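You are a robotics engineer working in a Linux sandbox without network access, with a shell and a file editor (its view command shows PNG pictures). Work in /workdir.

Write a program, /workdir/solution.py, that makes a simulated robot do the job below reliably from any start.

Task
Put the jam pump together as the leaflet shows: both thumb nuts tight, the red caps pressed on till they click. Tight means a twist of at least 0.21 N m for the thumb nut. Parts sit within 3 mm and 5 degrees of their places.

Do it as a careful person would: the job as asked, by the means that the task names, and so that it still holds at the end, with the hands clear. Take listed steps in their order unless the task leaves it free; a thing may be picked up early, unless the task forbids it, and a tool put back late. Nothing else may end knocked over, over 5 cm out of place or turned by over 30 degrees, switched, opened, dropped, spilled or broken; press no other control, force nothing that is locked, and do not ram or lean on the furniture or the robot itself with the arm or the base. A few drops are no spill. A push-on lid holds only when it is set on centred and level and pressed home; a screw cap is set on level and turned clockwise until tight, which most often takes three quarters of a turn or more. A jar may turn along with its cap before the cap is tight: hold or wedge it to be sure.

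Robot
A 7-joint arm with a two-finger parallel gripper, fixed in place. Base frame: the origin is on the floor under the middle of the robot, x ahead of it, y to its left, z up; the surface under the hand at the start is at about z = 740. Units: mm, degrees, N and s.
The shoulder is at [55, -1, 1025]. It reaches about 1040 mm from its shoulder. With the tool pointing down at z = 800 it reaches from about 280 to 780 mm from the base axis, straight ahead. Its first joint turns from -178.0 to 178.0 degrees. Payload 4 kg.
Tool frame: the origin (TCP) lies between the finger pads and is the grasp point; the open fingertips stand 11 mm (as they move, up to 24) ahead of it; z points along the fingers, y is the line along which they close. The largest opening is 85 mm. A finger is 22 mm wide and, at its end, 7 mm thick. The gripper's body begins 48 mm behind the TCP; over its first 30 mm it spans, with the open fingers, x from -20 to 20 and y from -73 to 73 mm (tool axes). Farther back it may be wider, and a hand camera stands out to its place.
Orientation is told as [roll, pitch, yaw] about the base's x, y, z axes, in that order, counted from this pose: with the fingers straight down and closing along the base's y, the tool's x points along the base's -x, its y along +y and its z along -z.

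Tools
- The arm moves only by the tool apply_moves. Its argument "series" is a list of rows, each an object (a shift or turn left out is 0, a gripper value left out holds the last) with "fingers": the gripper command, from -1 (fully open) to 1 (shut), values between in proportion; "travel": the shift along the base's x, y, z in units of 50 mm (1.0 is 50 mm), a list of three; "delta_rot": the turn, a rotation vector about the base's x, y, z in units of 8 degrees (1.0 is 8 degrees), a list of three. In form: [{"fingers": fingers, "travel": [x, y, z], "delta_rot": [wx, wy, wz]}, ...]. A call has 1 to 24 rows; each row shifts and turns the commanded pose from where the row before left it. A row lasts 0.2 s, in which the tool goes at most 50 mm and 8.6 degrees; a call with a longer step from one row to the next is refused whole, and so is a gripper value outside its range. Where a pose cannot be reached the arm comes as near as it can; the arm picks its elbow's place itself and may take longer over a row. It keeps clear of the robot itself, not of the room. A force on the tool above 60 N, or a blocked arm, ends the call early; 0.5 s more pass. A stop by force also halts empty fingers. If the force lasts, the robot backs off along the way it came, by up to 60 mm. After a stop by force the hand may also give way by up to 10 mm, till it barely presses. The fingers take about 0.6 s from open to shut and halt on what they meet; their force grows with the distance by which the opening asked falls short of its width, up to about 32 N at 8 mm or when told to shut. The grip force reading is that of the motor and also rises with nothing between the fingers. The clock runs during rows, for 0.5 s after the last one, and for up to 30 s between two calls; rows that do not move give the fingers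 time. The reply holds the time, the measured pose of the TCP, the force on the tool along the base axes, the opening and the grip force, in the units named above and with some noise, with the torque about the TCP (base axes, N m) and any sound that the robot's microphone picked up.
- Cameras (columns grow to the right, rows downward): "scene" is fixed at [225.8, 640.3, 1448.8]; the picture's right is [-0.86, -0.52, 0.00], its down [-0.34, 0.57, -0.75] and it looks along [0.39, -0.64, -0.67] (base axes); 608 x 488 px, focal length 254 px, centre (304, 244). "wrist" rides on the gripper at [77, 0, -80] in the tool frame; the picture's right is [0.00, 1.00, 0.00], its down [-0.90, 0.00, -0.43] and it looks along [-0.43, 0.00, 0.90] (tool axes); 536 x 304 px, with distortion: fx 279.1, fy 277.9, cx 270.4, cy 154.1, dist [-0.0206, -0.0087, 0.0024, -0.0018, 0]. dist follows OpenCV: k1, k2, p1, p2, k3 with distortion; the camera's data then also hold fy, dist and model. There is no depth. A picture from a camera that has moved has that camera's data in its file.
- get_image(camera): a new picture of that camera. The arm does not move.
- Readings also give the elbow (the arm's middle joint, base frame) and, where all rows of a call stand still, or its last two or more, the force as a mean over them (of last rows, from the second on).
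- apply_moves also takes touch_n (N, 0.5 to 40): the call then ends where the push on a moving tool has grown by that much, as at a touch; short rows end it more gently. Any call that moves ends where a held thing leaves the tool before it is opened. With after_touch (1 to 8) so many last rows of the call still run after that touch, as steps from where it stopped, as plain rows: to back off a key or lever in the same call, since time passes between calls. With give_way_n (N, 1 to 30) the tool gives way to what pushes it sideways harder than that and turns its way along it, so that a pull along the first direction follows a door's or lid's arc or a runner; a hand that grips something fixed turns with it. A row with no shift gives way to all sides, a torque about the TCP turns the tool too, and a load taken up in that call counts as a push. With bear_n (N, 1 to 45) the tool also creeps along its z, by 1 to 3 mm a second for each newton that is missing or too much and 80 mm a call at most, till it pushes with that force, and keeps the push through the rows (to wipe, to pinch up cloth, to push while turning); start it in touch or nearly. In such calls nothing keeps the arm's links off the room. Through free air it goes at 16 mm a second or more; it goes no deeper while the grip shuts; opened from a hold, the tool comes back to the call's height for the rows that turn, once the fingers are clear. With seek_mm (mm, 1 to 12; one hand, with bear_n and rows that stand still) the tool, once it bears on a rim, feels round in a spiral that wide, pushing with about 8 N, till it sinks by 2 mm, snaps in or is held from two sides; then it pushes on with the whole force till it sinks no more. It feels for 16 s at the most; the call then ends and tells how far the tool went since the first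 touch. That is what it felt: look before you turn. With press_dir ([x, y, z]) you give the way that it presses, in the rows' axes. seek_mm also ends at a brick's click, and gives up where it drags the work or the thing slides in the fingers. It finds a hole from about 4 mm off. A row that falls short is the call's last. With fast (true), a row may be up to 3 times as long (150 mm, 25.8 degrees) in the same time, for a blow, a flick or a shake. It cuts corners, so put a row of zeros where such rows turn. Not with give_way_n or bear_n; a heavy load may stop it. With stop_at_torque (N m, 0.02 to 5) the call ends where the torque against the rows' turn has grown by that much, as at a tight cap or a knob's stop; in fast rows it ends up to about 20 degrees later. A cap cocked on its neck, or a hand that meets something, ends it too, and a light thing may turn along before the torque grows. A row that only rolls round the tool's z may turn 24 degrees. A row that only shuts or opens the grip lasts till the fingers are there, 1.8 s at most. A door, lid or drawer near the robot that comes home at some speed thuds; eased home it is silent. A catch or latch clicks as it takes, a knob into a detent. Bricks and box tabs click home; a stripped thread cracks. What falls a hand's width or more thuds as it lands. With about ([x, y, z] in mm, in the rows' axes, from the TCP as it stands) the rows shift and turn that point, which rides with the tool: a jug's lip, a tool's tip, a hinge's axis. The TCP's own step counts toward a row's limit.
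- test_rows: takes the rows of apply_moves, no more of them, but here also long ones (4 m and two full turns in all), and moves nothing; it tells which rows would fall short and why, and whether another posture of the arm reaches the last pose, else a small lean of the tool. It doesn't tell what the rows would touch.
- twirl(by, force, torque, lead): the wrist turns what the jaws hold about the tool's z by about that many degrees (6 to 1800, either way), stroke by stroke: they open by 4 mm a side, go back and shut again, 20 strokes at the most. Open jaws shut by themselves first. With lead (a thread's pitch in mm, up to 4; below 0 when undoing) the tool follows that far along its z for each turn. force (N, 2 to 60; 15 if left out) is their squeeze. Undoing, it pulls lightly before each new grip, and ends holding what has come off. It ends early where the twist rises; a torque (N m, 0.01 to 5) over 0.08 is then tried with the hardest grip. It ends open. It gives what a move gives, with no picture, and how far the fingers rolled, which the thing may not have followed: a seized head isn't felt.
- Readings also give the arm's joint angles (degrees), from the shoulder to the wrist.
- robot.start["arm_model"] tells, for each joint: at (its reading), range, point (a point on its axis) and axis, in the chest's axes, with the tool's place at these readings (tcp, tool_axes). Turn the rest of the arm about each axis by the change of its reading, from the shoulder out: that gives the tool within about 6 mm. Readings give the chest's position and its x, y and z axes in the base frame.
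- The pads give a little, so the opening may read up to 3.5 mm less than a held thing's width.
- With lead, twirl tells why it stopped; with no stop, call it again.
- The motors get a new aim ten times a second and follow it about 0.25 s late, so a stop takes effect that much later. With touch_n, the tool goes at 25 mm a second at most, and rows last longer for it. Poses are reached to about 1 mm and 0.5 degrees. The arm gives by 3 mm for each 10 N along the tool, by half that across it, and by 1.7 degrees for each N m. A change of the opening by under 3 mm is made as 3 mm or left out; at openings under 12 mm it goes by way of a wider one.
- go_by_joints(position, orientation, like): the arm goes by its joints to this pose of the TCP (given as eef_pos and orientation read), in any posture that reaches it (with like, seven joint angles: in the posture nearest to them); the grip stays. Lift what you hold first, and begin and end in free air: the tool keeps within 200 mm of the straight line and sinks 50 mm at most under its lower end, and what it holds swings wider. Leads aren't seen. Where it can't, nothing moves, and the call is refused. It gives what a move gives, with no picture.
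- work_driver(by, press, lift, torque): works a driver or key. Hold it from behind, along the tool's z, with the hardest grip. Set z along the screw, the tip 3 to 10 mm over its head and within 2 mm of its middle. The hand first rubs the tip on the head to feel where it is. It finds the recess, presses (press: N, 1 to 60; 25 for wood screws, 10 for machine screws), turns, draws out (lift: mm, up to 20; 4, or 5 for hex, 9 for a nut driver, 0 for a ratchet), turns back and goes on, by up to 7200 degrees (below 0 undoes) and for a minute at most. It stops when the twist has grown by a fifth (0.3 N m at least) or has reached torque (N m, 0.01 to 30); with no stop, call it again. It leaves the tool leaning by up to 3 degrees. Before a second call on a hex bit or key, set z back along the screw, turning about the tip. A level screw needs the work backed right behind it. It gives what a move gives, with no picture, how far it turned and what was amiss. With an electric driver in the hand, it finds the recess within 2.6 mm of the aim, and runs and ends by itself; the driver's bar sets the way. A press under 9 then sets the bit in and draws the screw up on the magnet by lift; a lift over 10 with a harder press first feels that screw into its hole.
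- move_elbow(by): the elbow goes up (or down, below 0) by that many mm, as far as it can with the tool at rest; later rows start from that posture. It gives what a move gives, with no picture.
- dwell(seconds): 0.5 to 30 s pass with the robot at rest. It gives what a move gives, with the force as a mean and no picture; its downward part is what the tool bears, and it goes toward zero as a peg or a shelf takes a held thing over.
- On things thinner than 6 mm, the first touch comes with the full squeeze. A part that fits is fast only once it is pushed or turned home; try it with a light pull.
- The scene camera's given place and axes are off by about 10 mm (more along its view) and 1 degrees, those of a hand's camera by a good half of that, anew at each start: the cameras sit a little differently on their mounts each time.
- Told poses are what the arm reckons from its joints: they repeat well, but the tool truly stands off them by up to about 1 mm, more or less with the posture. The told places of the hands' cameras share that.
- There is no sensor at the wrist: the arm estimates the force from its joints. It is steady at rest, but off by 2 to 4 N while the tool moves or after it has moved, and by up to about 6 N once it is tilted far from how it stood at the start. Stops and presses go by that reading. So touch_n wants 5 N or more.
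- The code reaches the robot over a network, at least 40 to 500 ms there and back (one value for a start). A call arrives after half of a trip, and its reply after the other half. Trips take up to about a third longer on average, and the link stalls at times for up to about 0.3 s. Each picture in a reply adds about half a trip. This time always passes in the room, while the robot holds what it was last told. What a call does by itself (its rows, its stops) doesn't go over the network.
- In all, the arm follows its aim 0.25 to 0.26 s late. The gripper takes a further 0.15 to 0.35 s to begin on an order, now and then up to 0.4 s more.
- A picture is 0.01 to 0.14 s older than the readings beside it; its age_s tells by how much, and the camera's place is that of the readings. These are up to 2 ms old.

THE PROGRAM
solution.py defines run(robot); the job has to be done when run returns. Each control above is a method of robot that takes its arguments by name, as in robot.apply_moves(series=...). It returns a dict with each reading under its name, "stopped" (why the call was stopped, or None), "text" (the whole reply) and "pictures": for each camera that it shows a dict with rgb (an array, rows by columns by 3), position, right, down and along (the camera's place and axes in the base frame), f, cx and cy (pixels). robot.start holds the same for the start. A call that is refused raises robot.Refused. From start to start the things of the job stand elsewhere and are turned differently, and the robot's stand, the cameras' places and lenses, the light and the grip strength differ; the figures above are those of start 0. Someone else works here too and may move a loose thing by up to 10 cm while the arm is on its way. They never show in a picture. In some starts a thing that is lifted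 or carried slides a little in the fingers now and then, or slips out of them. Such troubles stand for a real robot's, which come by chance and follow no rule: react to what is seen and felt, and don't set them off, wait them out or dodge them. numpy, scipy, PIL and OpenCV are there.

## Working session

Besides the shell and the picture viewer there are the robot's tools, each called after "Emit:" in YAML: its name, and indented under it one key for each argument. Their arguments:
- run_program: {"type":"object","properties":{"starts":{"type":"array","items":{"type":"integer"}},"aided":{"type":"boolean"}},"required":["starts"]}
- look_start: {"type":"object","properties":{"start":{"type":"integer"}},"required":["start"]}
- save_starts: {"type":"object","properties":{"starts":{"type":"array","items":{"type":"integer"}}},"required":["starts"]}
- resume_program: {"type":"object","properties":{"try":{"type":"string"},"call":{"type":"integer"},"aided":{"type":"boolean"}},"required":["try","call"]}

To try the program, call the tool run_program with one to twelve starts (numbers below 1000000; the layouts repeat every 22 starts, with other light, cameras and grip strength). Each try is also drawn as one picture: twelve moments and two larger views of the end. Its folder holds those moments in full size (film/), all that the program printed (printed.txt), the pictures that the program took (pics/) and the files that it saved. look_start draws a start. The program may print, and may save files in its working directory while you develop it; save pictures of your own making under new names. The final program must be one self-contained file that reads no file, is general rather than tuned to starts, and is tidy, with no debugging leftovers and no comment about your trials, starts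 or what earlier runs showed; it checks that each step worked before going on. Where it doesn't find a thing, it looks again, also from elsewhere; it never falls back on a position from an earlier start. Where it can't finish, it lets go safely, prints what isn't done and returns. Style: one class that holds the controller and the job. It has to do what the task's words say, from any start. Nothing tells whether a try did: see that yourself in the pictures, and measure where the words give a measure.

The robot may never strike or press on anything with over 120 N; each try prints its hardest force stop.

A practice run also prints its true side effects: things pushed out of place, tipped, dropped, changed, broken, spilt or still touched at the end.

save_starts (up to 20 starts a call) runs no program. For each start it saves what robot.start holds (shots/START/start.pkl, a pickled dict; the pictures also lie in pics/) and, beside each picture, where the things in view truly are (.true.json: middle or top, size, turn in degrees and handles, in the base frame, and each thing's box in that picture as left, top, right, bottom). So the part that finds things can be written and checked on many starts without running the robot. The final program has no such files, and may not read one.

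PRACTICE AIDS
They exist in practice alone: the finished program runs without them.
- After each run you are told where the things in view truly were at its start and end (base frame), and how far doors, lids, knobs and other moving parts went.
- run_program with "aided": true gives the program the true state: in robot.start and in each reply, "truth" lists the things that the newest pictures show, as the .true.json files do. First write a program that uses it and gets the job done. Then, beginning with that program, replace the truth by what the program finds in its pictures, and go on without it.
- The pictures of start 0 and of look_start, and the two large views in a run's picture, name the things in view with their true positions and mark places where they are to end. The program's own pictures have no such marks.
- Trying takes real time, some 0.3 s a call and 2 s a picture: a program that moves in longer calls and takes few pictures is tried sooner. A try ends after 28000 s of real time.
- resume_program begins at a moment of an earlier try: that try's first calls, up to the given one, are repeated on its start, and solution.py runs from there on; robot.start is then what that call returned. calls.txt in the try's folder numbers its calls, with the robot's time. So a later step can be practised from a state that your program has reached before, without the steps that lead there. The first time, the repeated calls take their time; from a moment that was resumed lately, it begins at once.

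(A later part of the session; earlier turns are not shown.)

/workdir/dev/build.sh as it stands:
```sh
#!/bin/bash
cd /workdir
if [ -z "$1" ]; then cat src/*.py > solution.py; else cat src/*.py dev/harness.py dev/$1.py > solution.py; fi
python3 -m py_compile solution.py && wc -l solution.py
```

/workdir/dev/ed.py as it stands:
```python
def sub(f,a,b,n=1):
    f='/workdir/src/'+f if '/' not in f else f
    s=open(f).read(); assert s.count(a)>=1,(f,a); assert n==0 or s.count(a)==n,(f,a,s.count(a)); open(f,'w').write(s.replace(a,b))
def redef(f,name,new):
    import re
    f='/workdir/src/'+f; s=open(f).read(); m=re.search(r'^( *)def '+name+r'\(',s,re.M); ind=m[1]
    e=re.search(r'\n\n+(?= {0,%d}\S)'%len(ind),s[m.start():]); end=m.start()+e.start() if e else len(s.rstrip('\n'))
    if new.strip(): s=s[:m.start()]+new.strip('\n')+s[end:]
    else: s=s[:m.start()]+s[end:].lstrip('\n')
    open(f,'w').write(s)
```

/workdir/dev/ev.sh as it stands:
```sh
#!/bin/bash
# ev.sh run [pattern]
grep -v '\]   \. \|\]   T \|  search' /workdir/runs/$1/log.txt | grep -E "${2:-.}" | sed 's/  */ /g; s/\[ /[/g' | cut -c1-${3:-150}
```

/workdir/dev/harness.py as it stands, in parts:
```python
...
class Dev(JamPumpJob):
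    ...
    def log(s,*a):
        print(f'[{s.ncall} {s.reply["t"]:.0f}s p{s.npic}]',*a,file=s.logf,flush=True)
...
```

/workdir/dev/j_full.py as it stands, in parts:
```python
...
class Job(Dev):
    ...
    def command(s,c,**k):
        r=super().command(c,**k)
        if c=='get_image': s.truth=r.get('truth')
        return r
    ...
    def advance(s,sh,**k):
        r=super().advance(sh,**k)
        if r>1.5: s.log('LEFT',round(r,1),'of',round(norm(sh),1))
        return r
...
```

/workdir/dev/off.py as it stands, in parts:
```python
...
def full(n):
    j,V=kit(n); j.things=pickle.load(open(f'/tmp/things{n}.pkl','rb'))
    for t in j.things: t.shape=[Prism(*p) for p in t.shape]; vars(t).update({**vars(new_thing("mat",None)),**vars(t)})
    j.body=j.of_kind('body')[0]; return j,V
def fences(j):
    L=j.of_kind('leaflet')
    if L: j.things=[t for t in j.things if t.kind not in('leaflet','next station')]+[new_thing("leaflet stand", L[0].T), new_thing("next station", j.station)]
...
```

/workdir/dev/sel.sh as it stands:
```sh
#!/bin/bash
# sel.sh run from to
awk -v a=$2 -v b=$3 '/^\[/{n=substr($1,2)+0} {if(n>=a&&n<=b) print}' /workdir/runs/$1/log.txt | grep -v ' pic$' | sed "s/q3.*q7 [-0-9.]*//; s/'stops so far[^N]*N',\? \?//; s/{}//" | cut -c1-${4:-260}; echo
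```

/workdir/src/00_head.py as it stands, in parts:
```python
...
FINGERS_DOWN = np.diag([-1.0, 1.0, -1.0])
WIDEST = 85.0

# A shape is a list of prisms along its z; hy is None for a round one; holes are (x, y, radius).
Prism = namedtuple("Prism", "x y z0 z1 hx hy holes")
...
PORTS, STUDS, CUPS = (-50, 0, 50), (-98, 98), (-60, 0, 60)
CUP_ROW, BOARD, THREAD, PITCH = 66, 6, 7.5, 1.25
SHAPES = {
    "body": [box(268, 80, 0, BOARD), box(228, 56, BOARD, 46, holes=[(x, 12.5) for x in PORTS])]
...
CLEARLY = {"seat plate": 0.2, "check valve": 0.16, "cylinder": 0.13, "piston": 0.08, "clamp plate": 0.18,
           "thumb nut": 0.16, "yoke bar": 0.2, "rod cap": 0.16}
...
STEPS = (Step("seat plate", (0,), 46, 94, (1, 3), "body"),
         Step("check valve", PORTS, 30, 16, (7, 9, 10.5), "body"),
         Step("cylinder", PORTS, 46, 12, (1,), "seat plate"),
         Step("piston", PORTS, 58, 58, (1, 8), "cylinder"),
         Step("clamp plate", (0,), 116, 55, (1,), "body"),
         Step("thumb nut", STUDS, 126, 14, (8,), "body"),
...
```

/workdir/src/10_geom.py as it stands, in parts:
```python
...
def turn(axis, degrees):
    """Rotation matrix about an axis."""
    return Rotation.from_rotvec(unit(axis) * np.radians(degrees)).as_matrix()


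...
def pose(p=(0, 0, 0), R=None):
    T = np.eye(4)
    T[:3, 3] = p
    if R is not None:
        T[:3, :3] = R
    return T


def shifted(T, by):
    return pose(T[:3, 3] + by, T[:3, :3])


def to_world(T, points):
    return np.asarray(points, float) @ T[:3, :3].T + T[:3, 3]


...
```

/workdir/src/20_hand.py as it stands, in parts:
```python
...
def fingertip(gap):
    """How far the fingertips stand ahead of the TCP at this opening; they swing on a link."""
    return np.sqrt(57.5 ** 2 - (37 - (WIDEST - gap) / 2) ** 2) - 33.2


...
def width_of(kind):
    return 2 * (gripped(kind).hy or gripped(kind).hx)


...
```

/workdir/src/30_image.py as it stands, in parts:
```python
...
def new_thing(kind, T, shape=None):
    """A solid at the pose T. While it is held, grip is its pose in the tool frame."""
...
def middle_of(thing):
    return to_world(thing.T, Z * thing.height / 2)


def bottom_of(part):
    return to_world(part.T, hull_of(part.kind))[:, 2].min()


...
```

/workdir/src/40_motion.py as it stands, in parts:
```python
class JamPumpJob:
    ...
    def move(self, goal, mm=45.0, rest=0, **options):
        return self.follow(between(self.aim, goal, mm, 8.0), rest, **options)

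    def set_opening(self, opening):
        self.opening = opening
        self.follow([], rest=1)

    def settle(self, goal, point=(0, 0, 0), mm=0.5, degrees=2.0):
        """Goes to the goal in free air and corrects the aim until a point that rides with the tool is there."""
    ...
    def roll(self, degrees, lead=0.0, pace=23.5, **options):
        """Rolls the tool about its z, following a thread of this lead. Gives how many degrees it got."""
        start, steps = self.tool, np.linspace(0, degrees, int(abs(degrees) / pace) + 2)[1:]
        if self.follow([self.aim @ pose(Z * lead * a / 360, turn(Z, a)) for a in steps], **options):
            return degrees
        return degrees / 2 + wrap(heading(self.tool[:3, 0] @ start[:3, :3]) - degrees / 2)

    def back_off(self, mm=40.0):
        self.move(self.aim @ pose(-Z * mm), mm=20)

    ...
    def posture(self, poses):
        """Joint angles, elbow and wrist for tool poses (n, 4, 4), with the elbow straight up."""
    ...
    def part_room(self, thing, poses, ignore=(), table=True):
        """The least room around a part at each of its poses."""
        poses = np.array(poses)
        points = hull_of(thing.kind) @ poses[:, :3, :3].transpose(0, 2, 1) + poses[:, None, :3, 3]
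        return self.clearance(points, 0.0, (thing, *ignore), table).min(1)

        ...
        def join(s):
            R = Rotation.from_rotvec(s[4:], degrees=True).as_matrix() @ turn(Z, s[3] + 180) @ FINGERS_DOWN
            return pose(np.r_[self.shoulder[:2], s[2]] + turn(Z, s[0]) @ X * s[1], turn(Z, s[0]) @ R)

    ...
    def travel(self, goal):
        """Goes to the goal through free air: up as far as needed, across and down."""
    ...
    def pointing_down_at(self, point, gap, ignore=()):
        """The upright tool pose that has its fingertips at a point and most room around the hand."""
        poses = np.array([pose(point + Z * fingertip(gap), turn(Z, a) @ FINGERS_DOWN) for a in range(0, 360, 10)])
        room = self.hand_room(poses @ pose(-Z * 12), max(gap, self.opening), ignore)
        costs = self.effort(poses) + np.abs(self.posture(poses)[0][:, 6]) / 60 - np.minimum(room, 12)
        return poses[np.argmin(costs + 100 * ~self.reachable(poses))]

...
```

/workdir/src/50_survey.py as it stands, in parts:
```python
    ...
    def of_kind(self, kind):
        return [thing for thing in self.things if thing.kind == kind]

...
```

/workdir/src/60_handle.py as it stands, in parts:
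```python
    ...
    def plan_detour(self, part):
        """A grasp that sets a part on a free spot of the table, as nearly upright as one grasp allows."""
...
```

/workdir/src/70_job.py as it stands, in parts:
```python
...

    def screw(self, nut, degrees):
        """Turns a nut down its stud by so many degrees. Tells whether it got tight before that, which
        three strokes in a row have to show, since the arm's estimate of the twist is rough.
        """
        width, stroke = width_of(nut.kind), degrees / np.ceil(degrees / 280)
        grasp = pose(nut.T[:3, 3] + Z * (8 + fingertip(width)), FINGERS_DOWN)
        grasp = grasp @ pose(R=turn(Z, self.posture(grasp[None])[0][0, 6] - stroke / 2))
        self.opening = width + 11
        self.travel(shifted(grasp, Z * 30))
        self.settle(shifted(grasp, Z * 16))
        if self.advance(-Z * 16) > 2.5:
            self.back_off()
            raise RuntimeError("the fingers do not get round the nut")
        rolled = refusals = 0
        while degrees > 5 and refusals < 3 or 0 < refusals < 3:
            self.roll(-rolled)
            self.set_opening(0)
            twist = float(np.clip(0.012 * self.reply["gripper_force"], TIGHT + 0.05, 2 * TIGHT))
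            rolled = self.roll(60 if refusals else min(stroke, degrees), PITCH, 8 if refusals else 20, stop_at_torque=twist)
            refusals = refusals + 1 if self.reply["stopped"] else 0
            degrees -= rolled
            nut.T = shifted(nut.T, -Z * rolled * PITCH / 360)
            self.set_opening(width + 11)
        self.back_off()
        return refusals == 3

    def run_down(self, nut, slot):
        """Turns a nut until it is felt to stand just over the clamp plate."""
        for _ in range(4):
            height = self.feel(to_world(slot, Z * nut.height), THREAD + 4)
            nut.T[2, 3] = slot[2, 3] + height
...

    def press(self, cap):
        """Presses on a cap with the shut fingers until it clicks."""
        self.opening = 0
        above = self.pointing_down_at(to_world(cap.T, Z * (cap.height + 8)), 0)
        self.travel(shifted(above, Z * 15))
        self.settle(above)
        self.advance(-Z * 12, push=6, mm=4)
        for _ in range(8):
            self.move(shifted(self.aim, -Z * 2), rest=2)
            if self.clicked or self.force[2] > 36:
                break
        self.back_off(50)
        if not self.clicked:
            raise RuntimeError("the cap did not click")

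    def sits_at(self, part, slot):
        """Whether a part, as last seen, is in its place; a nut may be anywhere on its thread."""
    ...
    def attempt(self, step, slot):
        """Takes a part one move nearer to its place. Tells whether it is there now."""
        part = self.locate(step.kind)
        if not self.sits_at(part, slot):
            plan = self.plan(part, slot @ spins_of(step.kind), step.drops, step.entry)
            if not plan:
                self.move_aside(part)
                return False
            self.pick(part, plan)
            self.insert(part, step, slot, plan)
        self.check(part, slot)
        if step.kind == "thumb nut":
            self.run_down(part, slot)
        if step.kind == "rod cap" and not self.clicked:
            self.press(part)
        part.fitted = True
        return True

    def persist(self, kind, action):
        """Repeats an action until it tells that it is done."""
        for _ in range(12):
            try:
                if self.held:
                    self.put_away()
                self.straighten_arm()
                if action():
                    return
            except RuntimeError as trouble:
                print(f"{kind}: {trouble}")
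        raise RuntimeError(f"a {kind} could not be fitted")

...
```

```bash
cd /workdir; ls runs; ls runs/014_start10 | head -20; dev/ev.sh 014_start0 | tail -60
```

```text
002_start1
004_start4
005_start5
006_start5
008_start0
008_start1
008_start10
008_start11
008_start2
008_start3
008_start4
008_start5
008_start6
008_start7
008_start8
008_start9
009_start12
009_start13
009_start14
009_start15
009_start16
009_start17
009_start18
009_start19
009_start20
009_start21
010_start5
011_start5
012_start27
013_start0
013_start3
013_start5
013_start7
014_start0
014_start10
014_start18
014_start2
015_start10
015_start18
015_start2
015_start27
calls.txt
film
film.png
log.txt
p000.pkl
p001.pkl
p002.pkl
p003.pkl
p004.pkl
p005.pkl
p006.pkl
p007.pkl
p008.pkl
p009.pkl
p010.pkl
p011.pkl
p012.pkl
p013.pkl
p014.pkl
p015.pkl
[236 436s p76] GRIP 0 d [-0.14 -0.21 -0. ] rot [-0. -0. -0.] q [0.03] ERR [0.26 0.05 -0.64] tilt 0 yaw -135.0
[239 442s p77] GRIP 3 d [-0.07 -0.03 -0.11] rot [-0. -0.05 0. ] q [0.04] ERR [0.43 0.2 0.47] tilt 0 yaw -165.0
[247 455s p79] CHECK piston [371.58 -441.6 854.36] ax0.0 h-134.9 q0.11L [-0.16 -0.06 0. ] ERR [0.58 0.4 0.36] tilt 0 yaw -165.0
[247 455s p79] ATTEMPT clamp plate
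[251 462s p81] INSPECT True clamp p [543.2 -537.65 758.86] ax0.0 h42.0 q0.48L ERR [0.2 0.35 -0.14] tilt 0 yaw -138.0
[251 462s p81] PLAN clamp plate 0s cost 2.0 grip [-0. 0. 18.24] pitch 0 drop 1 span 48 q [-48. 77. -0. 19. -0. 83. -90.]
[253 467s p82] SEEN 0.23 ERR [0.2 0.35 -0.14] tilt 0 yaw -138.0 [-45.6, 75.7, 21.2, 15.9, -20.2, 89.5, -86.8]
[259 474s p83] GRIP 0 d [-0.29 -0.01 -0. ] rot [-0. -0. 0.] q [0.25] ERR [0.36 0.62 -0.14] tilt 0 yaw -138.0
[262 480s p84] GRIP 3 d [0.06 0. -0.19] rot [0. -0.01 -0. ] q [0.23] ERR [1.51 -0.42 0.15] tilt 0 yaw -135.0
[272 493s p86] CHECK clamp p [406.75 -406.58 860.86] ax0.0 h-134.6 q0.34L [0.21 0.1 0. ] ERR [-0.25 0.42 -0.14] tilt 0 yaw -135.0
[272 493s p86] ATTEMPT thumb nut
[276 502s p88] INSPECT True thumb n [324.42 -295.08 749.86] ax0.0 h-0.0 q0.51L ERR [0.42 -0.08 -0.14] tilt 0 yaw 100.0
[276 502s p88] PLAN thumb nut 0s cost 0.5 grip [-0. 0. 29.06] pitch 0 drop 8 span 29 q [-48. 37. -0. 116. -0. 27. -102.]
[278 504s p89] SEEN 0.2 ERR [0.42 -0.08 -0.14] tilt 0 yaw 100.0 [-33.6, 32.9, 20.4, 114.9, -18.9, 35.6, -83.5]
[282 510s p90] GRIP 0 d [0.09 -0.05 0. ] rot [-0. 0. 0.] q [0.19] ERR [0.19 0.14 -0.14] tilt 0 yaw 100.0
[285 515s p91] GRIP 3 d [0.02 -0. 0.31] rot [-0. 0.41 -0. ] q [0.12] ERR [0.35 0.08 -0.25] tilt 0 yaw 115.0
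[303 699s p93] CHECK thumb n [475.99 -336.92 876.57] ax0.0 h-134.9 q0.40L [-0.01 -0.09 0.7 ] ERR [-0.01 0.08 -0.43] tilt 0 yaw -36.0
[303 699s p93] ATTEMPT thumb nut
[307 709s p95] INSPECT True thumb n [59.3 -481.87 749.86] ax0.0 h-0.0 q0.46L ERR [0.3 0.13 -0.14] tilt 0 yaw -23.0
[307 709s p95] PLAN thumb nut 0s cost 0.6 grip [-0. 0. 29.06] pitch 0 drop 8 span 29 q [-90. 44. -0. 99. -0. 37. -60.]
[309 712s p96] SEEN 0.25 ERR [0.3 0.13 -0.14] tilt 0 yaw -23.0 [-68.1, 43.5, 35.5, 98.4, -32.3, 49.1, -32.0]
[314 718s p97] GRIP 0 d [-0.55 -0.05 0. ] rot [-0. -0. -0.] q [0.17] ERR [1. 0.02 -0.14] tilt 0 yaw -23.0
[317 723s p98] GRIP 3 d [0.01 0. 0.24] rot [-0. 0.43 -0. ] q [-0.01] ERR [0.82 0.67 -0.17] tilt 0 yaw 7.0
[338 910s p100] CHECK thumb n [337.75 -475.45 876.57] ax0.0 h-134.9 q0.60L [-0.3 -0.1 0.7] ERR [0.75 0.55 -0.43] tilt 0 yaw -151.0
[363 1043s p100] ATTEMPT yoke bar
[367 1050s p102] INSPECT True yoke ba [403.84 -712.5 745.86] ax0.0 h34.9 q0.52L ERR [0.84 -0.5 -0.14] tilt 0 yaw 35.0
[367 1050s p102] PLAN yoke bar 0s cost 15.7 grip [-3. 0. 31.13] pitch 30 drop 1 span 34 q [-53. 81. -0. 20. 30. 72. -80.]
[369 1054s p103] SEEN 0.26 ERR [0.84 -0.5 -0.14] tilt 0 yaw 35.0 [-43.2, 77.5, 44.3, 26.2, -15.2, 71.1, -70.2]
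[373 1059s p104] GRIP 0 d [-0.3 -0.16 -0.17] rot [0. 0. -0.] q [0.13] ERR [0.22 -0.32 -0.15] tilt 1 yaw 55.0
[376 1065s p105] GRIP 3 d [0.11 -0.12 -0.17] rot [0. 0.38 -0. ] q [0.18] ERR [0.24 -0.34 0.35] tilt 1 yaw 45.0
[383 1073s p107] CHECK yoke ba [406.23 -406.48 895.86] ax0.0 h-134.6 q0.45L [0.5 -0.34 0. ] ERR [0.23 0.52 -0.14] tilt 0 yaw 45.0
[383 1073s p107] ATTEMPT rod cap
[387 1080s p109] INSPECT True rod cap [343.11 -359.66 746.89] ax0.9 h-0.0 q0.44f ERR [0.11 0.34 -1.11] tilt 0 yaw -65.0
[387 1080s p109] PLAN rod cap 1s cost 2.8 grip [1.43 0. 31.3 ] pitch -10 drop 2 span 18 q [-57. 40. -0. 111. -18. 25. -107.]
[390 1090s p110] SEEN 0.33 ERR [0.11 0.34 -1.11] tilt 0 yaw -65.0 [-27.7, 41.1, 45.5, 111.5, -54.2, 46.4, -74.2]
[394 1094s p111] GRIP 0 d [-1.02 -0.03 0.17] rot [0. 0. -0.] q [0.05] ERR [1.12 0.51 -2.11] tilt 0 yaw -65.0
[397 1099s p112] GRIP 3 d [-0.9 0.03 0.56] rot [-0. 0.07 -0. ] q [0.12] ERR [2.1 0.11 -2.44] tilt 1 yaw -50.0
[400 1103s p112] LEFT 5.8 of 11.0
[403 1105s p113] GRIP 3 d [0.44 0.02 -0.22] rot [-0. 2.07 -0. ] q [0.16] ERR [1.68 0.65 -1.8 ] tilt 1 yaw -50.0
[408 1110s p113] LEFT 5.6 of 11.0
[411 1112s p114] GRIP 3 d [0.04 -0.02 0.13] rot [0. 0.06 0. ] q [0.15] ERR [2.51 0.91 -1.41] tilt 3 yaw -50.0
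[423 1126s p114] LEFT 6.3 of 12.0
[428 1133s p116] CHECK rod cap [441.87 -371.93 910.11] ax0.0 h-134.9 q0.34L [0.88 0.48 0. ] ERR [0.87 0.07 -1.89] tilt 0 yaw -53.0
[428 1133s p116] ATTEMPT rod cap
[432 1141s p118] INSPECT False rod cap [382.19 -263.37 748.11] ax0.0 h-0.0 q-0.00L ERR [-75.81 -36.37 0.11] tilt 0 yaw -4.0
[442 1159s p123] INSPECT True rod cap [457.92 -226.69 748.11] ax0.0 h-0.0 q0.45L ERR [-0.08 0.31 0.11] tilt 0 yaw -4.0
[442 1159s p123] PLAN rod cap 0s cost 1.2 grip [-0. 0. 29.43] pitch 0 drop 2 span 18 q [-30. 42. -0. 104. -0. 34. -15.]
[444 1164s p124] SEEN 0.26 ERR [-0.08 0.31 0.11] tilt 0 yaw -4.0 [-12.5, 39.2, 25.8, 103.2, -23.6, 42.9, 5.7]
[449 1169s p125] GRIP 0 d [0.07 -0.03 0. ] rot [-0. -0. 0.] q [-0.13] ERR [-0.3 0.02 -0.89] tilt 0 yaw -4.0
[452 1174s p126] GRIP 3 d [1.18 0.04 -0.11] rot [0. 6. 0.] q [0.04] ERR [0.44 -0.41 -0.61] tilt 0 yaw -19.0
[466 1189s p126] LEFT 6.1 of 12.0
[475 1200s p128] CHECK rod cap [407.67 -406.55 910.11] ax0.0 h-134.9 q0.41L [-0.47 0.72 0. ] ERR [0.67 0.45 -0.89] tilt 0 yaw -20.0
[475 1200s p128] ATTEMPT rod cap
[479 1208s p130] INSPECT True rod cap [299.53 -479.15 754.11] ax0.0 h-0.0 q0.38L ERR [0.53 -0.15 0.11] tilt 0 yaw 64.0
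[479 1208s p130] PLAN rod cap 3s cost 6.8 grip [4.13 0. 30.32] pitch -30 drop 2 span 18 q [-78. 60. -0. 69. -26. 71. -44.]
[482 1219s p131] SEEN 0.05 ERR [0.53 -0.15 0.11] tilt 0 yaw 64.0 [-63.7, 61.5, 36.8, 66.2, -52.0, 88.9, -29.5]
[486 1224s p132] GRIP 0 d [-1.18 0.01 0.68] rot [-0. -0. -0.] q [0.11] ERR [1.39 0.92 -0.89] tilt 1 yaw 64.0
[489 1228s p133] GRIP 3 d [-0.02 0.1 -0.05] rot [-0. 0.08 -0. ] q [0.17] ERR [-0.35 1.66 -0.96] tilt 1 yaw 94.0
[498 1240s p133] LEFT 5.7 of 12.0
[507 1250s p135] CHECK rod cap [371.79 -442.16 910.11] ax0.0 h-134.9 q0.37L [0.08 0.48 0. ] ERR [0.79 -0.16 -0.89] tilt 0 yaw 95.0
```

```bash
cd /workdir; dev/sel.sh 014_start0 417 426 230; dev/sel.sh 014_start0 462 473 230; dev/sel.sh 015_start27 30 60 200 | tail -30
```

```text
[417 1120s p114]   . apply 5  [441.2, -370.8, 965.2] [0.1, -0.1, 39.9] F [-0.4  0.7 -1.7] T [-0.23, -0.05, -0.17] gap 0.0 23.1  
[418 1120s p114]   . apply 1  [441.1, -370.7, 949.6] [0.1, -0.2, 39.8] F [ 0.4  0.7 -0.9] T [-0.12, 0.06, -0.04] gap 0.0 23.9  
[419 1121s p114]   . apply 1  [441.0, -370.8, 950.0] [0.0, -0.2, 39.8] F [ 0.5  0.5 -1.2] T [-0.08, 0.06, -0.06] gap 0.0 23.3  
[420 1122s p114]   . apply 1  [441.0, -370.8, 951.2] [0.0, -0.2, 40.3] F [ 0.6  0.5 -1.9] T [-0.11, 0.03, -0.1] gap 0.0 23.2  
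[421 1123s p114]   . apply 1  [442.5, -371.0, 949.9] [0.1, -0.2, 40.3] F [ 0.9  0.1 -1.3] T [-0.09, 0.08, -0.12] gap 0.0 22.9  
[422 1125s p114]   . apply 3 {'touch_n': 6} [443.0, -371.8, 944.2] [0.0, -0.2, 40.3] F [ 0.9 -1.2  0.3] T [0.14, 0.16, -0.1] gap 0.0 22.1  {'heard': 'snap', 'stopped in row 3': "TOUCH"}
[423 1126s p114]   . apply 2 {'touch_n': 6} [442.5, -371.5, 944.2] [0.0, -0.2, 40.3] F [ 1.7 -0.1  0.4] T [0.03, 0.27, -0.06] gap 0.0 22.2  {'stopped in row 2': "TOUCH"}
[423 1126s p114] LEFT 6.3 of 12.0
[424 1127s p114]   . apply 3  [442.5, -371.2, 944.2] [-0.1, -0.2, 40.3] F [ 1.97 -0.41  2.7 ] T [0.0, 0.31, -0.09] gap 0.0 22.1  
[425 1128s p114]   . apply 3  [441.7, -370.9, 992.1] [0.0, -0.1, 40.3] F [ 0.6  0.2 -1.7] T [-0.08, 0.14, -0.15] gap 0.0 22.6  

[462 1184s p126]   . apply 1  [407.3, -406.1, 950.2] [0.1, 0.2, 130.1] F [ 0.8  0.7 -1.5] T [-0.14, 0.17, -0.09] gap 0.0 25.7  
[463 1185s p126]   . apply 1  [407.3, -406.1, 950.3] [0.1, 0.2, 130.1] F [ 0.9  0.7 -1.6] T [-0.11, 0.17, -0.11] gap 0.0 26.4  
[464 1186s p126]   . apply 1  [406.2, -405.5, 950.2] [0.1, 0.2, 129.6] F [-0.4 -0.1 -0.7] T [0.07, 0.09, -0.15] gap 0.0 26.2  
[465 1188s p126]   . apply 3 {'touch_n': 6} [406.0, -405.9, 944.2] [0.1, 0.2, 129.6] F [-0.4 -0.2  0.3] T [0.08, 0.03, -0.17] gap 0.0 22.2  {'stopped in row 3': "TOUCH"}
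[466 1189s p126]   . apply 2 {'touch_n': 6} [406.6, -406.9, 944.3] [0.1, 0.2, 129.6] F [0.7 0.7 0.3] T [-0.02, 0.2, -0.18] gap 0.0 22.1  {'stopped in row 2': "TOUCH"}
[466 1189s p126] LEFT 6.1 of 12.0
[467 1190s p126]   . apply 3  [406.3, -406.3, 944.2] [0.1, 0.3, 129.6] F [0.3  0.29 2.44] T [-0.03, 0.05, -0.16] gap 0.0 22.2  
[468 1192s p126]   . apply 3  [406.6, -406.6, 944.0] [0.1, 0.4, 129.6] F [0.09 0.4  5.77] T [-0.01, 0.08, -0.17] gap 0.0 22.3  
[469 1193s p126]   . apply 3  [406.6, -406.7, 943.9] [0.1, 0.6, 129.6] F [-0.25  0.23  8.71] T [0.06, 0.04, -0.18] gap 0.0 21.5  
[470 1194s p126]   . apply 3  [406.8, -407.1, 943.7] [0.0, 0.7, 129.6] F [-0.21  0.36 11.16] T [0.08, 0.05, -0.23] gap 0.0 22.0  
[471 1195s p126]   . apply 3  [406.6, -406.8, 942.8] [0.0, 0.7, 129.6] F [-0.05  1.05 12.84] T [0.0, 0.15, -0.17] gap 0.0 22.5  {'heard': 'snap'}
[472 1197s p126]   . apply 3  [405.8, -405.2, 984.1] [0.1, 0.2, 129.6] F [-0.4 -0.2 -1.7] T [0.07, -0.11, -0.28] gap 0.0 25.7  

[34 79s p13]   . apply 3 {'touch_n': 20} [498.7, -204.1, 794.5] [0.0, 0.0, 135.0] F [-1.4  0.9 -1.2] T [-0.13, -0.51, -0.11] gap 30.0 41.4  
[35 81s p13]   . apply 9  [575.2, -197.8, 923.9] [0.1, 0.0, 135.1] F [-0.8 -0.2  0. ] T [-0.13, -0.31, -0.01] gap 30.0 41.6  
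[36 81s p14] GRIP 3 d [-0.   -0.05  0.08] rot [-0.    0.26  0.  ] q [0.13]  ERR [158.11  -6.63 154.39] tilt 0 yaw -10.0
[37 82s p14]   . apply 1  [575.3, -198.0, 913.8] [0.0, 0.0, 135.0] F [-1.   0.4 -0.9] T [-0.17, -0.4, 0.09] gap 30.0 42.2  
[38 83s p14]   . apply 1  [575.1, -197.0, 913.9] [0.1, 0.0, 135.0] F [-1.  -0.5 -0.5] T [-0.01, -0.48, 0.1] gap 30.0 41.8  
[39 84s p14]   . apply 1 {'touch_n': 8.0} [575.4, -197.7, 903.3] [0.0, -0.4, 135.1] F [-0.4 -1.  -1.2] T [0.12, -0.43, 0.2] gap 30.0 41.0  
[40 86s p14]   . apply 1  [575.2, -197.7, 904.2] [0.0, -0.4, 135.1] F [-0.4  -0.86 -0.39] T [0.04, -0.14, 0.08] gap 38.8 0.1  
[41 87s p14]   . apply 2  [574.9, -197.1, 943.2] [0.0, -0.4, 135.0] F [-0.2 -0.2 -0.6] T [-0.09, -0.4, 0.02] gap 38.8 0.1  
[42 88s p14]   . apply 2  [575.0, -197.6, 921.4] [0.0, -0.3, 139.8] F [-1.   0.  -0.8] T [-0.18, -0.44, 0.05] gap 0.0 33.7  
[43 90s p14]   . apply 9 {'touch_n': 5} [575.0, -198.3, 917.5] [0.0, -0.3, 139.8] F [-1.8  1.2  0.7] T [-0.43, -0.46, 0.09] gap 0.0 33.5  {'stopped in row 4': "TOUCH"}
[44 91s p14]   . apply 8 {'touch_n': 5} [575.0, -198.1, 917.5] [0.0, -0.3, 139.8] F [-0.5  0.8  0.7] T [-0.35, -0.31, 0.09] gap 0.0 33.7  {'stopped in row 3': "TOUCH"}
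[44 91s p14] LEFT 14.1 of 18.0
[45 92s p14]   . apply 1  [574.8, -198.0, 937.5] [0.0, -0.3, 139.8] F [-1.9  0.2 -0.7] T [-0.05, -0.54, 0.0] gap 0.0 34.0  
[45 92s p14] FEEL 7.4
[46 92s p15] N []
[47 97s p15]   . apply 21  [574.8, -197.5, 936.0] [0.0, -0.2, -60.9] F [-1.1  0.8 -1.5] T [-0.14, -0.26, 0.1] gap 40.0 0.0  
[48 98s p15]   . apply 1  [575.2, -197.4, 920.8] [0.0, -0.1, -61.0] F [-0.6 -0.8 -0.4] T [0.04, -0.27, 0.18] gap 40.0 0.0  
[49 99s p15]   . apply 1  [575.2, -197.4, 922.3] [0.0, -0.2, -61.0] F [-1.5 -0.1 -0.8] T [-0.03, -0.39, 0.09] gap 40.0 0.1  
[50 100s p15]   . apply 2 {'touch_n': 8.0} [574.2, -197.8, 905.8] [0.0, -0.1, -61.0] F [-1.8  0.5  0. ] T [-0.14, -0.65, 0.11] gap 40.0 0.1  
[51 102s p15]   . apply 1  [575.1, -197.8, 905.9] [0.0, -0.1, -61.0] F [-1.42  0.22 -0.79] T [-0.06, -0.5, -0.02] gap 29.2 41.7  
[52 108s p15]   . apply 12 {'stop_at_torque': 0.35} [575.6, -197.7, 904.5] [-0.1, -0.2, 19.1] F [ 1.6 -0.1 -1. ] T [0.08, -0.45, 0.02] gap 29.2 41.5  
[53 110s p15]   . apply 1  [574.6, -197.5, 905.0] [-0.1, -0.2, 19.1] F [ 0.47  0.24 -0.86] T [-0.07, -0.36, 0.11] gap 40.4 0.1  
[54 114s p15]   . apply 12  [574.7, -198.2, 904.9] [0.0, 0.1, -60.7] F [-1.3  0.8 -0.1] T [-0.17, -0.37, 0.02] gap 40.4 0.1  
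[55 114s p16] N 280 41.5 []
[56 116s p16]   . apply 1  [574.7, -197.6, 904.7] [0.2, -0.1, -60.9] F [-0.8   0.46 -0.21] T [-0.04, -0.3, 0.09] gap 30.0 41.6  
[57 120s p16]   . apply 12 {'stop_at_torque': 0.35} [575.3, -197.6, 903.5] [0.0, -0.1, 19.0] F [-0.8  0.  -0.5] T [0.01, -0.47, -0.05] gap 30.0 41.0  
[58 121s p16]   . apply 1  [575.3, -197.6, 903.6] [0.0, -0.1, 19.0] F [-0.59 -0.05 -0.46] T [0.03, -0.37, 0.0] gap 40.0 0.0  
[59 126s p16]   . apply 12  [574.8, -198.3, 903.8] [0.0, 0.0, -60.6] F [-1.5 -0.2 -0.2] T [-0.08, -0.51, 0.01] gap 40.0 0.1  
[60 126s p17] N 280 41.0 []
```

```bash
cd /workdir; cat > /tmp/e1.py <<'EOF'
exec(open('/workdir/dev/ed.py').read())
sub('00_head.py','CUP_ROW, BOARD, THREAD, PITCH = 66, 6, 7.5, 1.25\n','CUP_ROW, BOARD = 66, 6\nTHREAD, PITCH, TIGHT = 7.5, 1.25, 0.21\n')
sub('00_head.py','WIDEST = 85.0\n','WIDEST = 85.0\nTIME_LIMIT = 6000\n')
redef('70_job.py','screw','''
    def screw(self, nut, degrees):
        """Turns a nut down its stud by so many degrees. Tells whether it got tight before that, which
        three strokes in a row have to show, since the arm's estimate of the twist is rough.
        """
        width, stroke = width_of(nut.kind), degrees / np.ceil(degrees / 280)
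        grasp = pose(nut.T[:3, 3] + Z * (8 + fingertip(width)), FINGERS_DOWN)
        grasp = grasp @ pose(R=turn(Z, self.posture(grasp[None])[0][0, 6] - stroke / 2))
        self.opening = width + 11
        self.travel(shifted(grasp, Z * 30))
        self.settle(shifted(grasp, Z * 16))
        if self.advance(-Z * 16) > 2.5:
            self.back_off()
            raise RuntimeError("the fingers do not get round the nut")
        refusals = 0
        for _ in range(24):
            self.set_opening(0)
            twist = float(np.clip(0.012 * self.reply["gripper_force"], TIGHT + 0.05, 2 * TIGHT))
            by, pace = (60, 8) if refusals else (min(stroke, degrees), 20)
            rolled = self.roll(by, PITCH, pace, stop_at_torque=twist)
            refusals = refusals + 1 if self.reply["stopped"] else 0
            degrees -= rolled
            nut.T = shifted(nut.T, -Z * rolled * PITCH / 360)
            self.set_opening(width + 11)
            if refusals == 3 or degrees < 5 and not refusals:
                break
            self.roll(-rolled)
        self.back_off()
        return refusals == 3
''')
redef('70_job.py','press','''
    def press(self, cap):
        """Presses on a cap with the shut fingers until it has clicked and is firmly home."""
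        self.opening = 0
        above = self.pointing_down_at(to_world(cap.T, Z * (cap.height + 7)), 0)
        self.travel(shifted(above, Z * 15))
        self.settle(above, mm=1)
        self.advance(-Z * 12, push=6, mm=1.5)
        for _ in range(10):
            self.move(shifted(self.aim, -Z * 2.5), mm=1.3, rest=2)
            if self.force[2] > (24 if self.clicked else 38):
                break
        self.back_off(50)
        if not self.clicked:
            raise RuntimeError("the cap did not click")
''')
sub('70_job.py','''        if step.kind == "rod cap" and not self.clicked:''','''        if step.kind == "rod cap":''')
sub('70_job.py','''        for _ in range(12):
            try:
                if self.held:''','''        for _ in range(12):
            if self.reply["t"] > TIME_LIMIT:
                break
            try:
                if self.held:''')
EOF
python3 /tmp/e1.py; cat >> dev/j_full.py <<'EOF'
    def screw(s,nut,deg):
        r=super().screw(nut,deg)
        if s.truth is not None:
            T=s.command('get_image',camera='wrist').get('truth') or []
        else: T=[]
        s.log('SCREW',round(deg),r,[(t['name'][:5],t['centre'][2],t['yaw'],t['tilt']) for t in T if t['name'] in('thumb nut','clamp plate') and t['centre'][2]>800]); return r
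    def press(s,cap):
        try: super().press(cap)
        finally: s.log('PRESS',s.clicked)
EOF
dev/build.sh j_full; cat > /tmp/cov.py <<'EOF'
exec(open('/workdir/dev/off.py').read())
n=int(sys.argv[1]); kind=sys.argv[2]; tilt=int(sys.argv[3])
j,V=full(n); fences(j)
for step in STEPS:
    if step.kind==kind: break
    for x,part in zip(step.places,j.of_kind(step.kind)):
        part.T=j.body.T@pose((x,0,step.z)); part.fitted=True
j.things=[t for t in j.things if t.fitted or t.kind not in CLEARLY]
part=new_thing(kind,None); j.things.append(part); rng=np.random.default_rng(1)
for y in (70,60,50,38,0,-38,-50,-56,-62,-70):
    row=''
    for x in (0,8,16,25,34,50,62,70,80,100,124,146):
        part.T=j.body.T@pose(R=turn(Z,rng.uniform(0,360))@turn(Y,tilt))
        for fl in (0,6):
            part.T=shifted(part.T,to_world(j.body.T,(x,y,fl))-np.r_[middle_of(part)[:2],bottom_of(part)])
            if j.part_room(part,[shifted(part.T,Z*.2)],table=False)[0]>-0.3: break
        else: row+=' #'; continue
        p=j.plan_detour(part); row+=' X' if not p else f'{min(p.cost,99):2.0f}'
        row+=''
    print(f'{y:4d}',' '.join(row[i:i+2] for i in range(0,len(row),2)),flush=True)
EOF
(python3 /tmp/cov.py 10 "rod cap" 0 > /tmp/cov1.txt 2>&1 &)
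```

```text
1658 solution.py
```

Emit:
run_program:
  starts: [2,4,18,21]
  aided: true

```text
start 2: the program ran to its end; ended at 1227 s after 638 calls; force stops 0; side effects: none; picture: runs/016_start2/film.png
truly, at the start (base frame, mm): seat plate middle [680.0, 20.0, 759.0], turned -95.0 degrees; clamp plate middle [767.0, 12.0, 759.0], turned -95.0 degrees; yoke bar middle [552.0, -338.0, 751.0], turned -102.0 degrees; check valve middle [520.0, 32.0, 754.0], turned -83.0 degrees; cylinder middle [531.0, 376.0, 775.0], turned 38.0 degrees; piston middle [682.0, 307.0, 802.0], turned -89.0 degrees; check valve middle [420.0, 319.0, 754.0], turned 35.0 degrees; cylinder middle [413.0, 243.0, 775.0], turned 96.0 degrees; piston middle [683.0, 247.0, 802.0], turned -89.0 degrees; check valve middle [765.0, 184.0, 754.0], turned 67.0 degrees; cylinder middle [390.0, 138.0, 775.0], turned -18.0 degrees; piston middle [684.0, 187.0, 802.0], turned -89.0 degrees; rod cap middle [658.0, -144.0, 748.0], turned 68.0 degrees; thumb nut middle [766.0, -167.0, 750.0], turned -19.0 degrees; thumb nut middle [444.0, -229.0, 750.0], turned 177.0 degrees
truly, at the end (base frame, mm): seat plate middle [575.0, 0.0, 791.0], turned -90.0 degrees; clamp plate middle [575.0, 0.0, 861.0], turned -90.0 degrees; yoke bar middle [575.0, 0.0, 896.0], turned -90.0 degrees; cylinder middle [576.0, -50.0, 821.0], turned -23.0 degrees; cylinder middle [575.0, -1.0, 821.0], turned 49.0 degrees; cylinder middle [576.0, 50.0, 821.0], turned -34.0 degrees; rod cap middle [575.0, -1.0, 911.0], turned 16.0 degrees; rod cap middle [575.0, 50.0, 911.0], turned 83.0 degrees; rod cap middle [575.0, -50.0, 912.0], turned -73.0 degrees; thumb nut middle [575.0, -98.0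, 876.0], turned -44.0 degrees; thumb nut middle [575.0, 98.0, 876.0], turned -169.0 degrees; plate rest middle [724.0, 16.0, 747.0], turned -95.0 degrees; parts board middle [604.0, -251.0, 743.0], turned -91.0 degrees; leaflet middle [924.0, 0.0, 873.0], turned -90.0 degrees; peg board middle [617.0, 246.0, 752.0], turned -89.0 degrees
The jam pump is together, the nuts are tight and the caps have clicked.
real 1493 cpu 99 pics 140 {'go_by_joints': 16, 'apply_moves': 1161, 'get_image': 153} 11:31:45

start 4: the program ran to its end; ended at 963 s after 505 calls; force stops 0; side effects: none; picture: runs/016_start4/film.png
truly, at the start (base frame, mm): seat plate middle [619.0, 69.0, 759.0], turned -88.0 degrees; clamp plate middle [707.0, 72.0, 759.0], turned -88.0 degrees; yoke bar middle [711.0, -268.0, 750.0], turned 0.0 degrees; check valve middle [699.0, 306.0, 754.0], turned -4.0 degrees; cylinder middle [702.0, 229.0, 775.0], turned 151.0 degrees; piston middle [631.0, 360.0, 802.0], turned -90.0 degrees; check valve middle [351.0, 338.0, 754.0], turned -102.0 degrees; cylinder middle [542.0, 191.0, 778.0], turned -115.0 degrees; piston middle [631.0, 300.0, 802.0], turned -90.0 degrees; check valve middle [788.0, 326.0, 754.0], turned 110.0 degrees; cylinder middle [304.0, 220.0, 775.0], turned -69.0 degrees; piston middle [631.0, 240.0, 802.0], turned -90.0 degrees; rod cap middle [550.0, -135.0, 754.0], turned -10.0 degrees; rod cap middle [313.0, -55.0, 748.0], turned 158.0 degrees; rod cap middle [600.0, -92.0, 748.0], turned 128.0 degrees; thumb nut middle [411.0, 109.0, 750.0], turned 150.0 degrees
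truly, at the end (base frame, mm): seat plate middle [526.0, 50.0, 791.0], turned -90.0 degrees; clamp plate middle [707.0, 72.0, 759.0], turned -88.0 degrees; yoke bar middle [711.0, -268.0, 750.0], turned 0.0 degrees; cylinder middle [526.0, 51.0, 821.0], turned 136.0 degrees; piston middle [635.0, 368.0, 802.0], turned -92.0 degrees; cylinder middle [526.0, 99.0, 821.0], turned 165.0 degrees; piston middle [633.0, 308.0, 802.0], turned -92.0 degrees; cylinder middle [526.0, 0.0, 821.0], turned -85.0 degrees; piston middle [631.0, 248.0, 802.0], turned -92.0 degrees; rod cap middle [550.0, -135.0, 754.0], turned -10.0 degrees; rod cap middle [313.0, -55.0, 748.0], turned 158.0 degrees; rod cap middle [600.0, -92.0, 748.0], turned 128.0 degrees; thumb nut middle [411.0, 109.0, 750.0], turned 150.0 degrees; thumb nut middle [380.0, -230.0, 750.0], turned -48.0 degrees; parts board middle [591.0, -207.0, 743.0], turned -96.0 degrees; plate rest middle [663.0, 70.0, 747.0], turned -88.0 degrees
seat plate: the part does not go in
seat plate: the part does not go in
seat plate: the part is not seen in its place
Stopped: no piston can be found. Not done: piston, piston, piston, clamp plate, thumb nut, thumb nut, yoke bar, rod cap, rod cap, rod cap.
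real 1271 cpu 273 pics 155 {'go_by_joints': 11, 'apply_moves': 765, 'get_image': 153} 11:31:44

start 18: the program ran to its end; ended at 1350 s after 778 calls; force stops 0; side effects: none; picture: runs/016_start18/film.png
truly, at the start (base frame, mm): seat plate middle [626.0, 0.0, 759.0], turned -90.0 degrees; clamp plate middle [714.0, 0.0, 759.0], turned -90.0 degrees; yoke bar middle [686.0, -204.0, 752.0], turned 137.0 degrees; check valve middle [526.0, 398.0, 754.0], turned -119.0 degrees; cylinder middle [589.0, 171.0, 764.0], turned -17.0 degrees; piston middle [631.0, 310.0, 802.0], turned -90.0 degrees; check valve middle [578.0, 374.0, 754.0], turned -107.0 degrees; cylinder middle [387.0, 268.0, 775.0], turned 141.0 degrees; piston middle [631.0, 250.0, 802.0], turned -90.0 degrees; check valve middle [714.0, 315.0, 754.0], turned -13.0 degrees; cylinder middle [426.0, 123.0, 757.0], turned 86.0 degrees; piston middle [633.0, 191.0, 802.0], turned -87.0 degrees; rod cap middle [375.0, -51.0, 748.0], turned 43.0 degrees; thumb nut middle [493.0, -201.0, 753.0], turned 31.0 degrees; thumb nut middle [703.0, -352.0, 750.0], turned -137.0 degrees; peg board middle [565.0, 250.0, 752.0], turned -90.0 degrees
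truly, at the end (base frame, mm): seat plate middle [525.0, -1.0, 791.0], turned -90.0 degrees; clamp plate middle [525.0, 0.0, 861.0], turned -90.0 degrees; yoke bar middle [526.0, 0.0, 896.0], turned 90.0 degrees; cylinder middle [524.0, 0.0, 821.0], turned 143.0 degrees; cylinder middle [525.0, -51.0, 821.0], turned 50.0 degrees; cylinder middle [526.0, 50.0, 821.0], turned 105.0 degrees; rod cap middle [525.0, -50.0, 912.0], turned -146.0 degrees; rod cap middle [525.0, 50.0, 911.0], turned 58.0 degrees; rod cap middle [525.0, 0.0, 911.0], turned -145.0 degrees; thumb nut middle [525.0, 98.0, 876.0], turned 114.0 degrees; thumb nut middle [525.0, -98.0, 876.0], turned -140.0 degrees; plate rest middle [670.0, 0.0, 747.0], turned -90.0 degrees; parts board middle [597.0, -269.0, 743.0], turned -80.0 degrees; leaflet middle [866.0, -66.0, 873.0], turned -89.0 degrees; peg board middle [565.0, 250.0, 752.0], turned -90.0 degrees
seat plate: the part does not go in
rod cap: the part is no longer where it was
rod cap: the part has shifted too far in the fingers
rod cap: the arm stopped on its way: stopped in row 3: the arm was blocked; the commanded pose is now the measured one
The jam pump is together, the nuts are tight and the caps have clicked.
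real 1704 cpu 134 pics 167 {'go_by_joints': 23, 'apply_moves': 1312, 'get_image': 164} 11:31:45

start 21: the program ran to its end; ended at 1597 s after 747 calls; force stops 0; side effects: none; picture: runs/016_start21/film.png
truly, at the start (base frame, mm): seat plate middle [681.0, 11.0, 759.0], turned -93.0 degrees; clamp plate middle [769.0, 7.0, 759.0], turned -93.0 degrees; yoke bar middle [758.0, -290.0, 750.0], turned -145.0 degrees; check valve middle [634.0, 135.0, 751.0], turned 93.0 degrees; cylinder middle [352.0, 194.0, 775.0], turned -137.0 degrees; piston middle [681.0, 310.0, 802.0], turned -90.0 degrees; check valve middle [753.0, 172.0, 754.0], turned -102.0 degrees; cylinder middle [799.0, 370.0, 775.0], turned 24.0 degrees; piston middle [681.0, 250.0, 802.0], turned -90.0 degrees; check valve middle [773.0, 296.0, 754.0], turned 57.0 degrees; cylinder middle [578.0, 185.0, 781.0], turned -123.0 degrees; piston middle [681.0, 190.0, 802.0], turned -90.0 degrees; rod cap middle [672.0, -215.0, 754.0], turned 111.0 degrees; rod cap middle [451.0, -384.0, 748.0], turned -137.0 degrees; rod cap middle [493.0, -359.0, 748.0], turned -163.0 degrees; thumb nut middle [443.0, -254.0, 750.0], turned 34.0 degrees
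truly, at the end (base frame, mm): seat plate middle [574.0, 1.0, 791.0], turned -90.0 degrees; clamp plate middle [575.0, 0.0, 861.0], turned -90.0 degrees; yoke bar middle [575.0, 0.0, 896.0], turned -90.0 degrees; cylinder middle [573.0, 0.0, 821.0], turned -139.0 degrees; cylinder middle [573.0, -49.0, 821.0], turned 53.0 degrees; cylinder middle [574.0, 49.0, 821.0], turned -136.0 degrees; rod cap middle [575.0, 50.0, 911.0], turned 126.0 degrees; rod cap middle [574.0, -49.0, 911.0], turned -91.0 degrees; rod cap middle [574.0, 0.0, 911.0], turned -117.0 degrees; thumb nut middle [575.0, 98.0, 876.0], turned 46.0 degrees; thumb nut middle [575.0, -98.0, 876.0], turned -86.0 degrees; plate rest middle [725.0, 9.0, 747.0], turned -93.0 degrees; parts board middle [629.0, -250.0, 743.0], turned -90.0 degrees; leaflet middle [924.0, 0.0, 873.0], turned -90.0 degrees; peg board middle [615.0, 250.0, 752.0], turned -90.0 degrees
clamp plate: the part slipped out of the fingers
clamp plate: the part slipped out of the fingers
clamp plate: the part slipped out of the fingers
The jam pump is together, the nuts are tight and the caps have clicked.
real 2424 cpu 479 pics 169 {'go_by_joints': 20, 'apply_moves': 1649, 'get_image': 213} 11:31:45
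```

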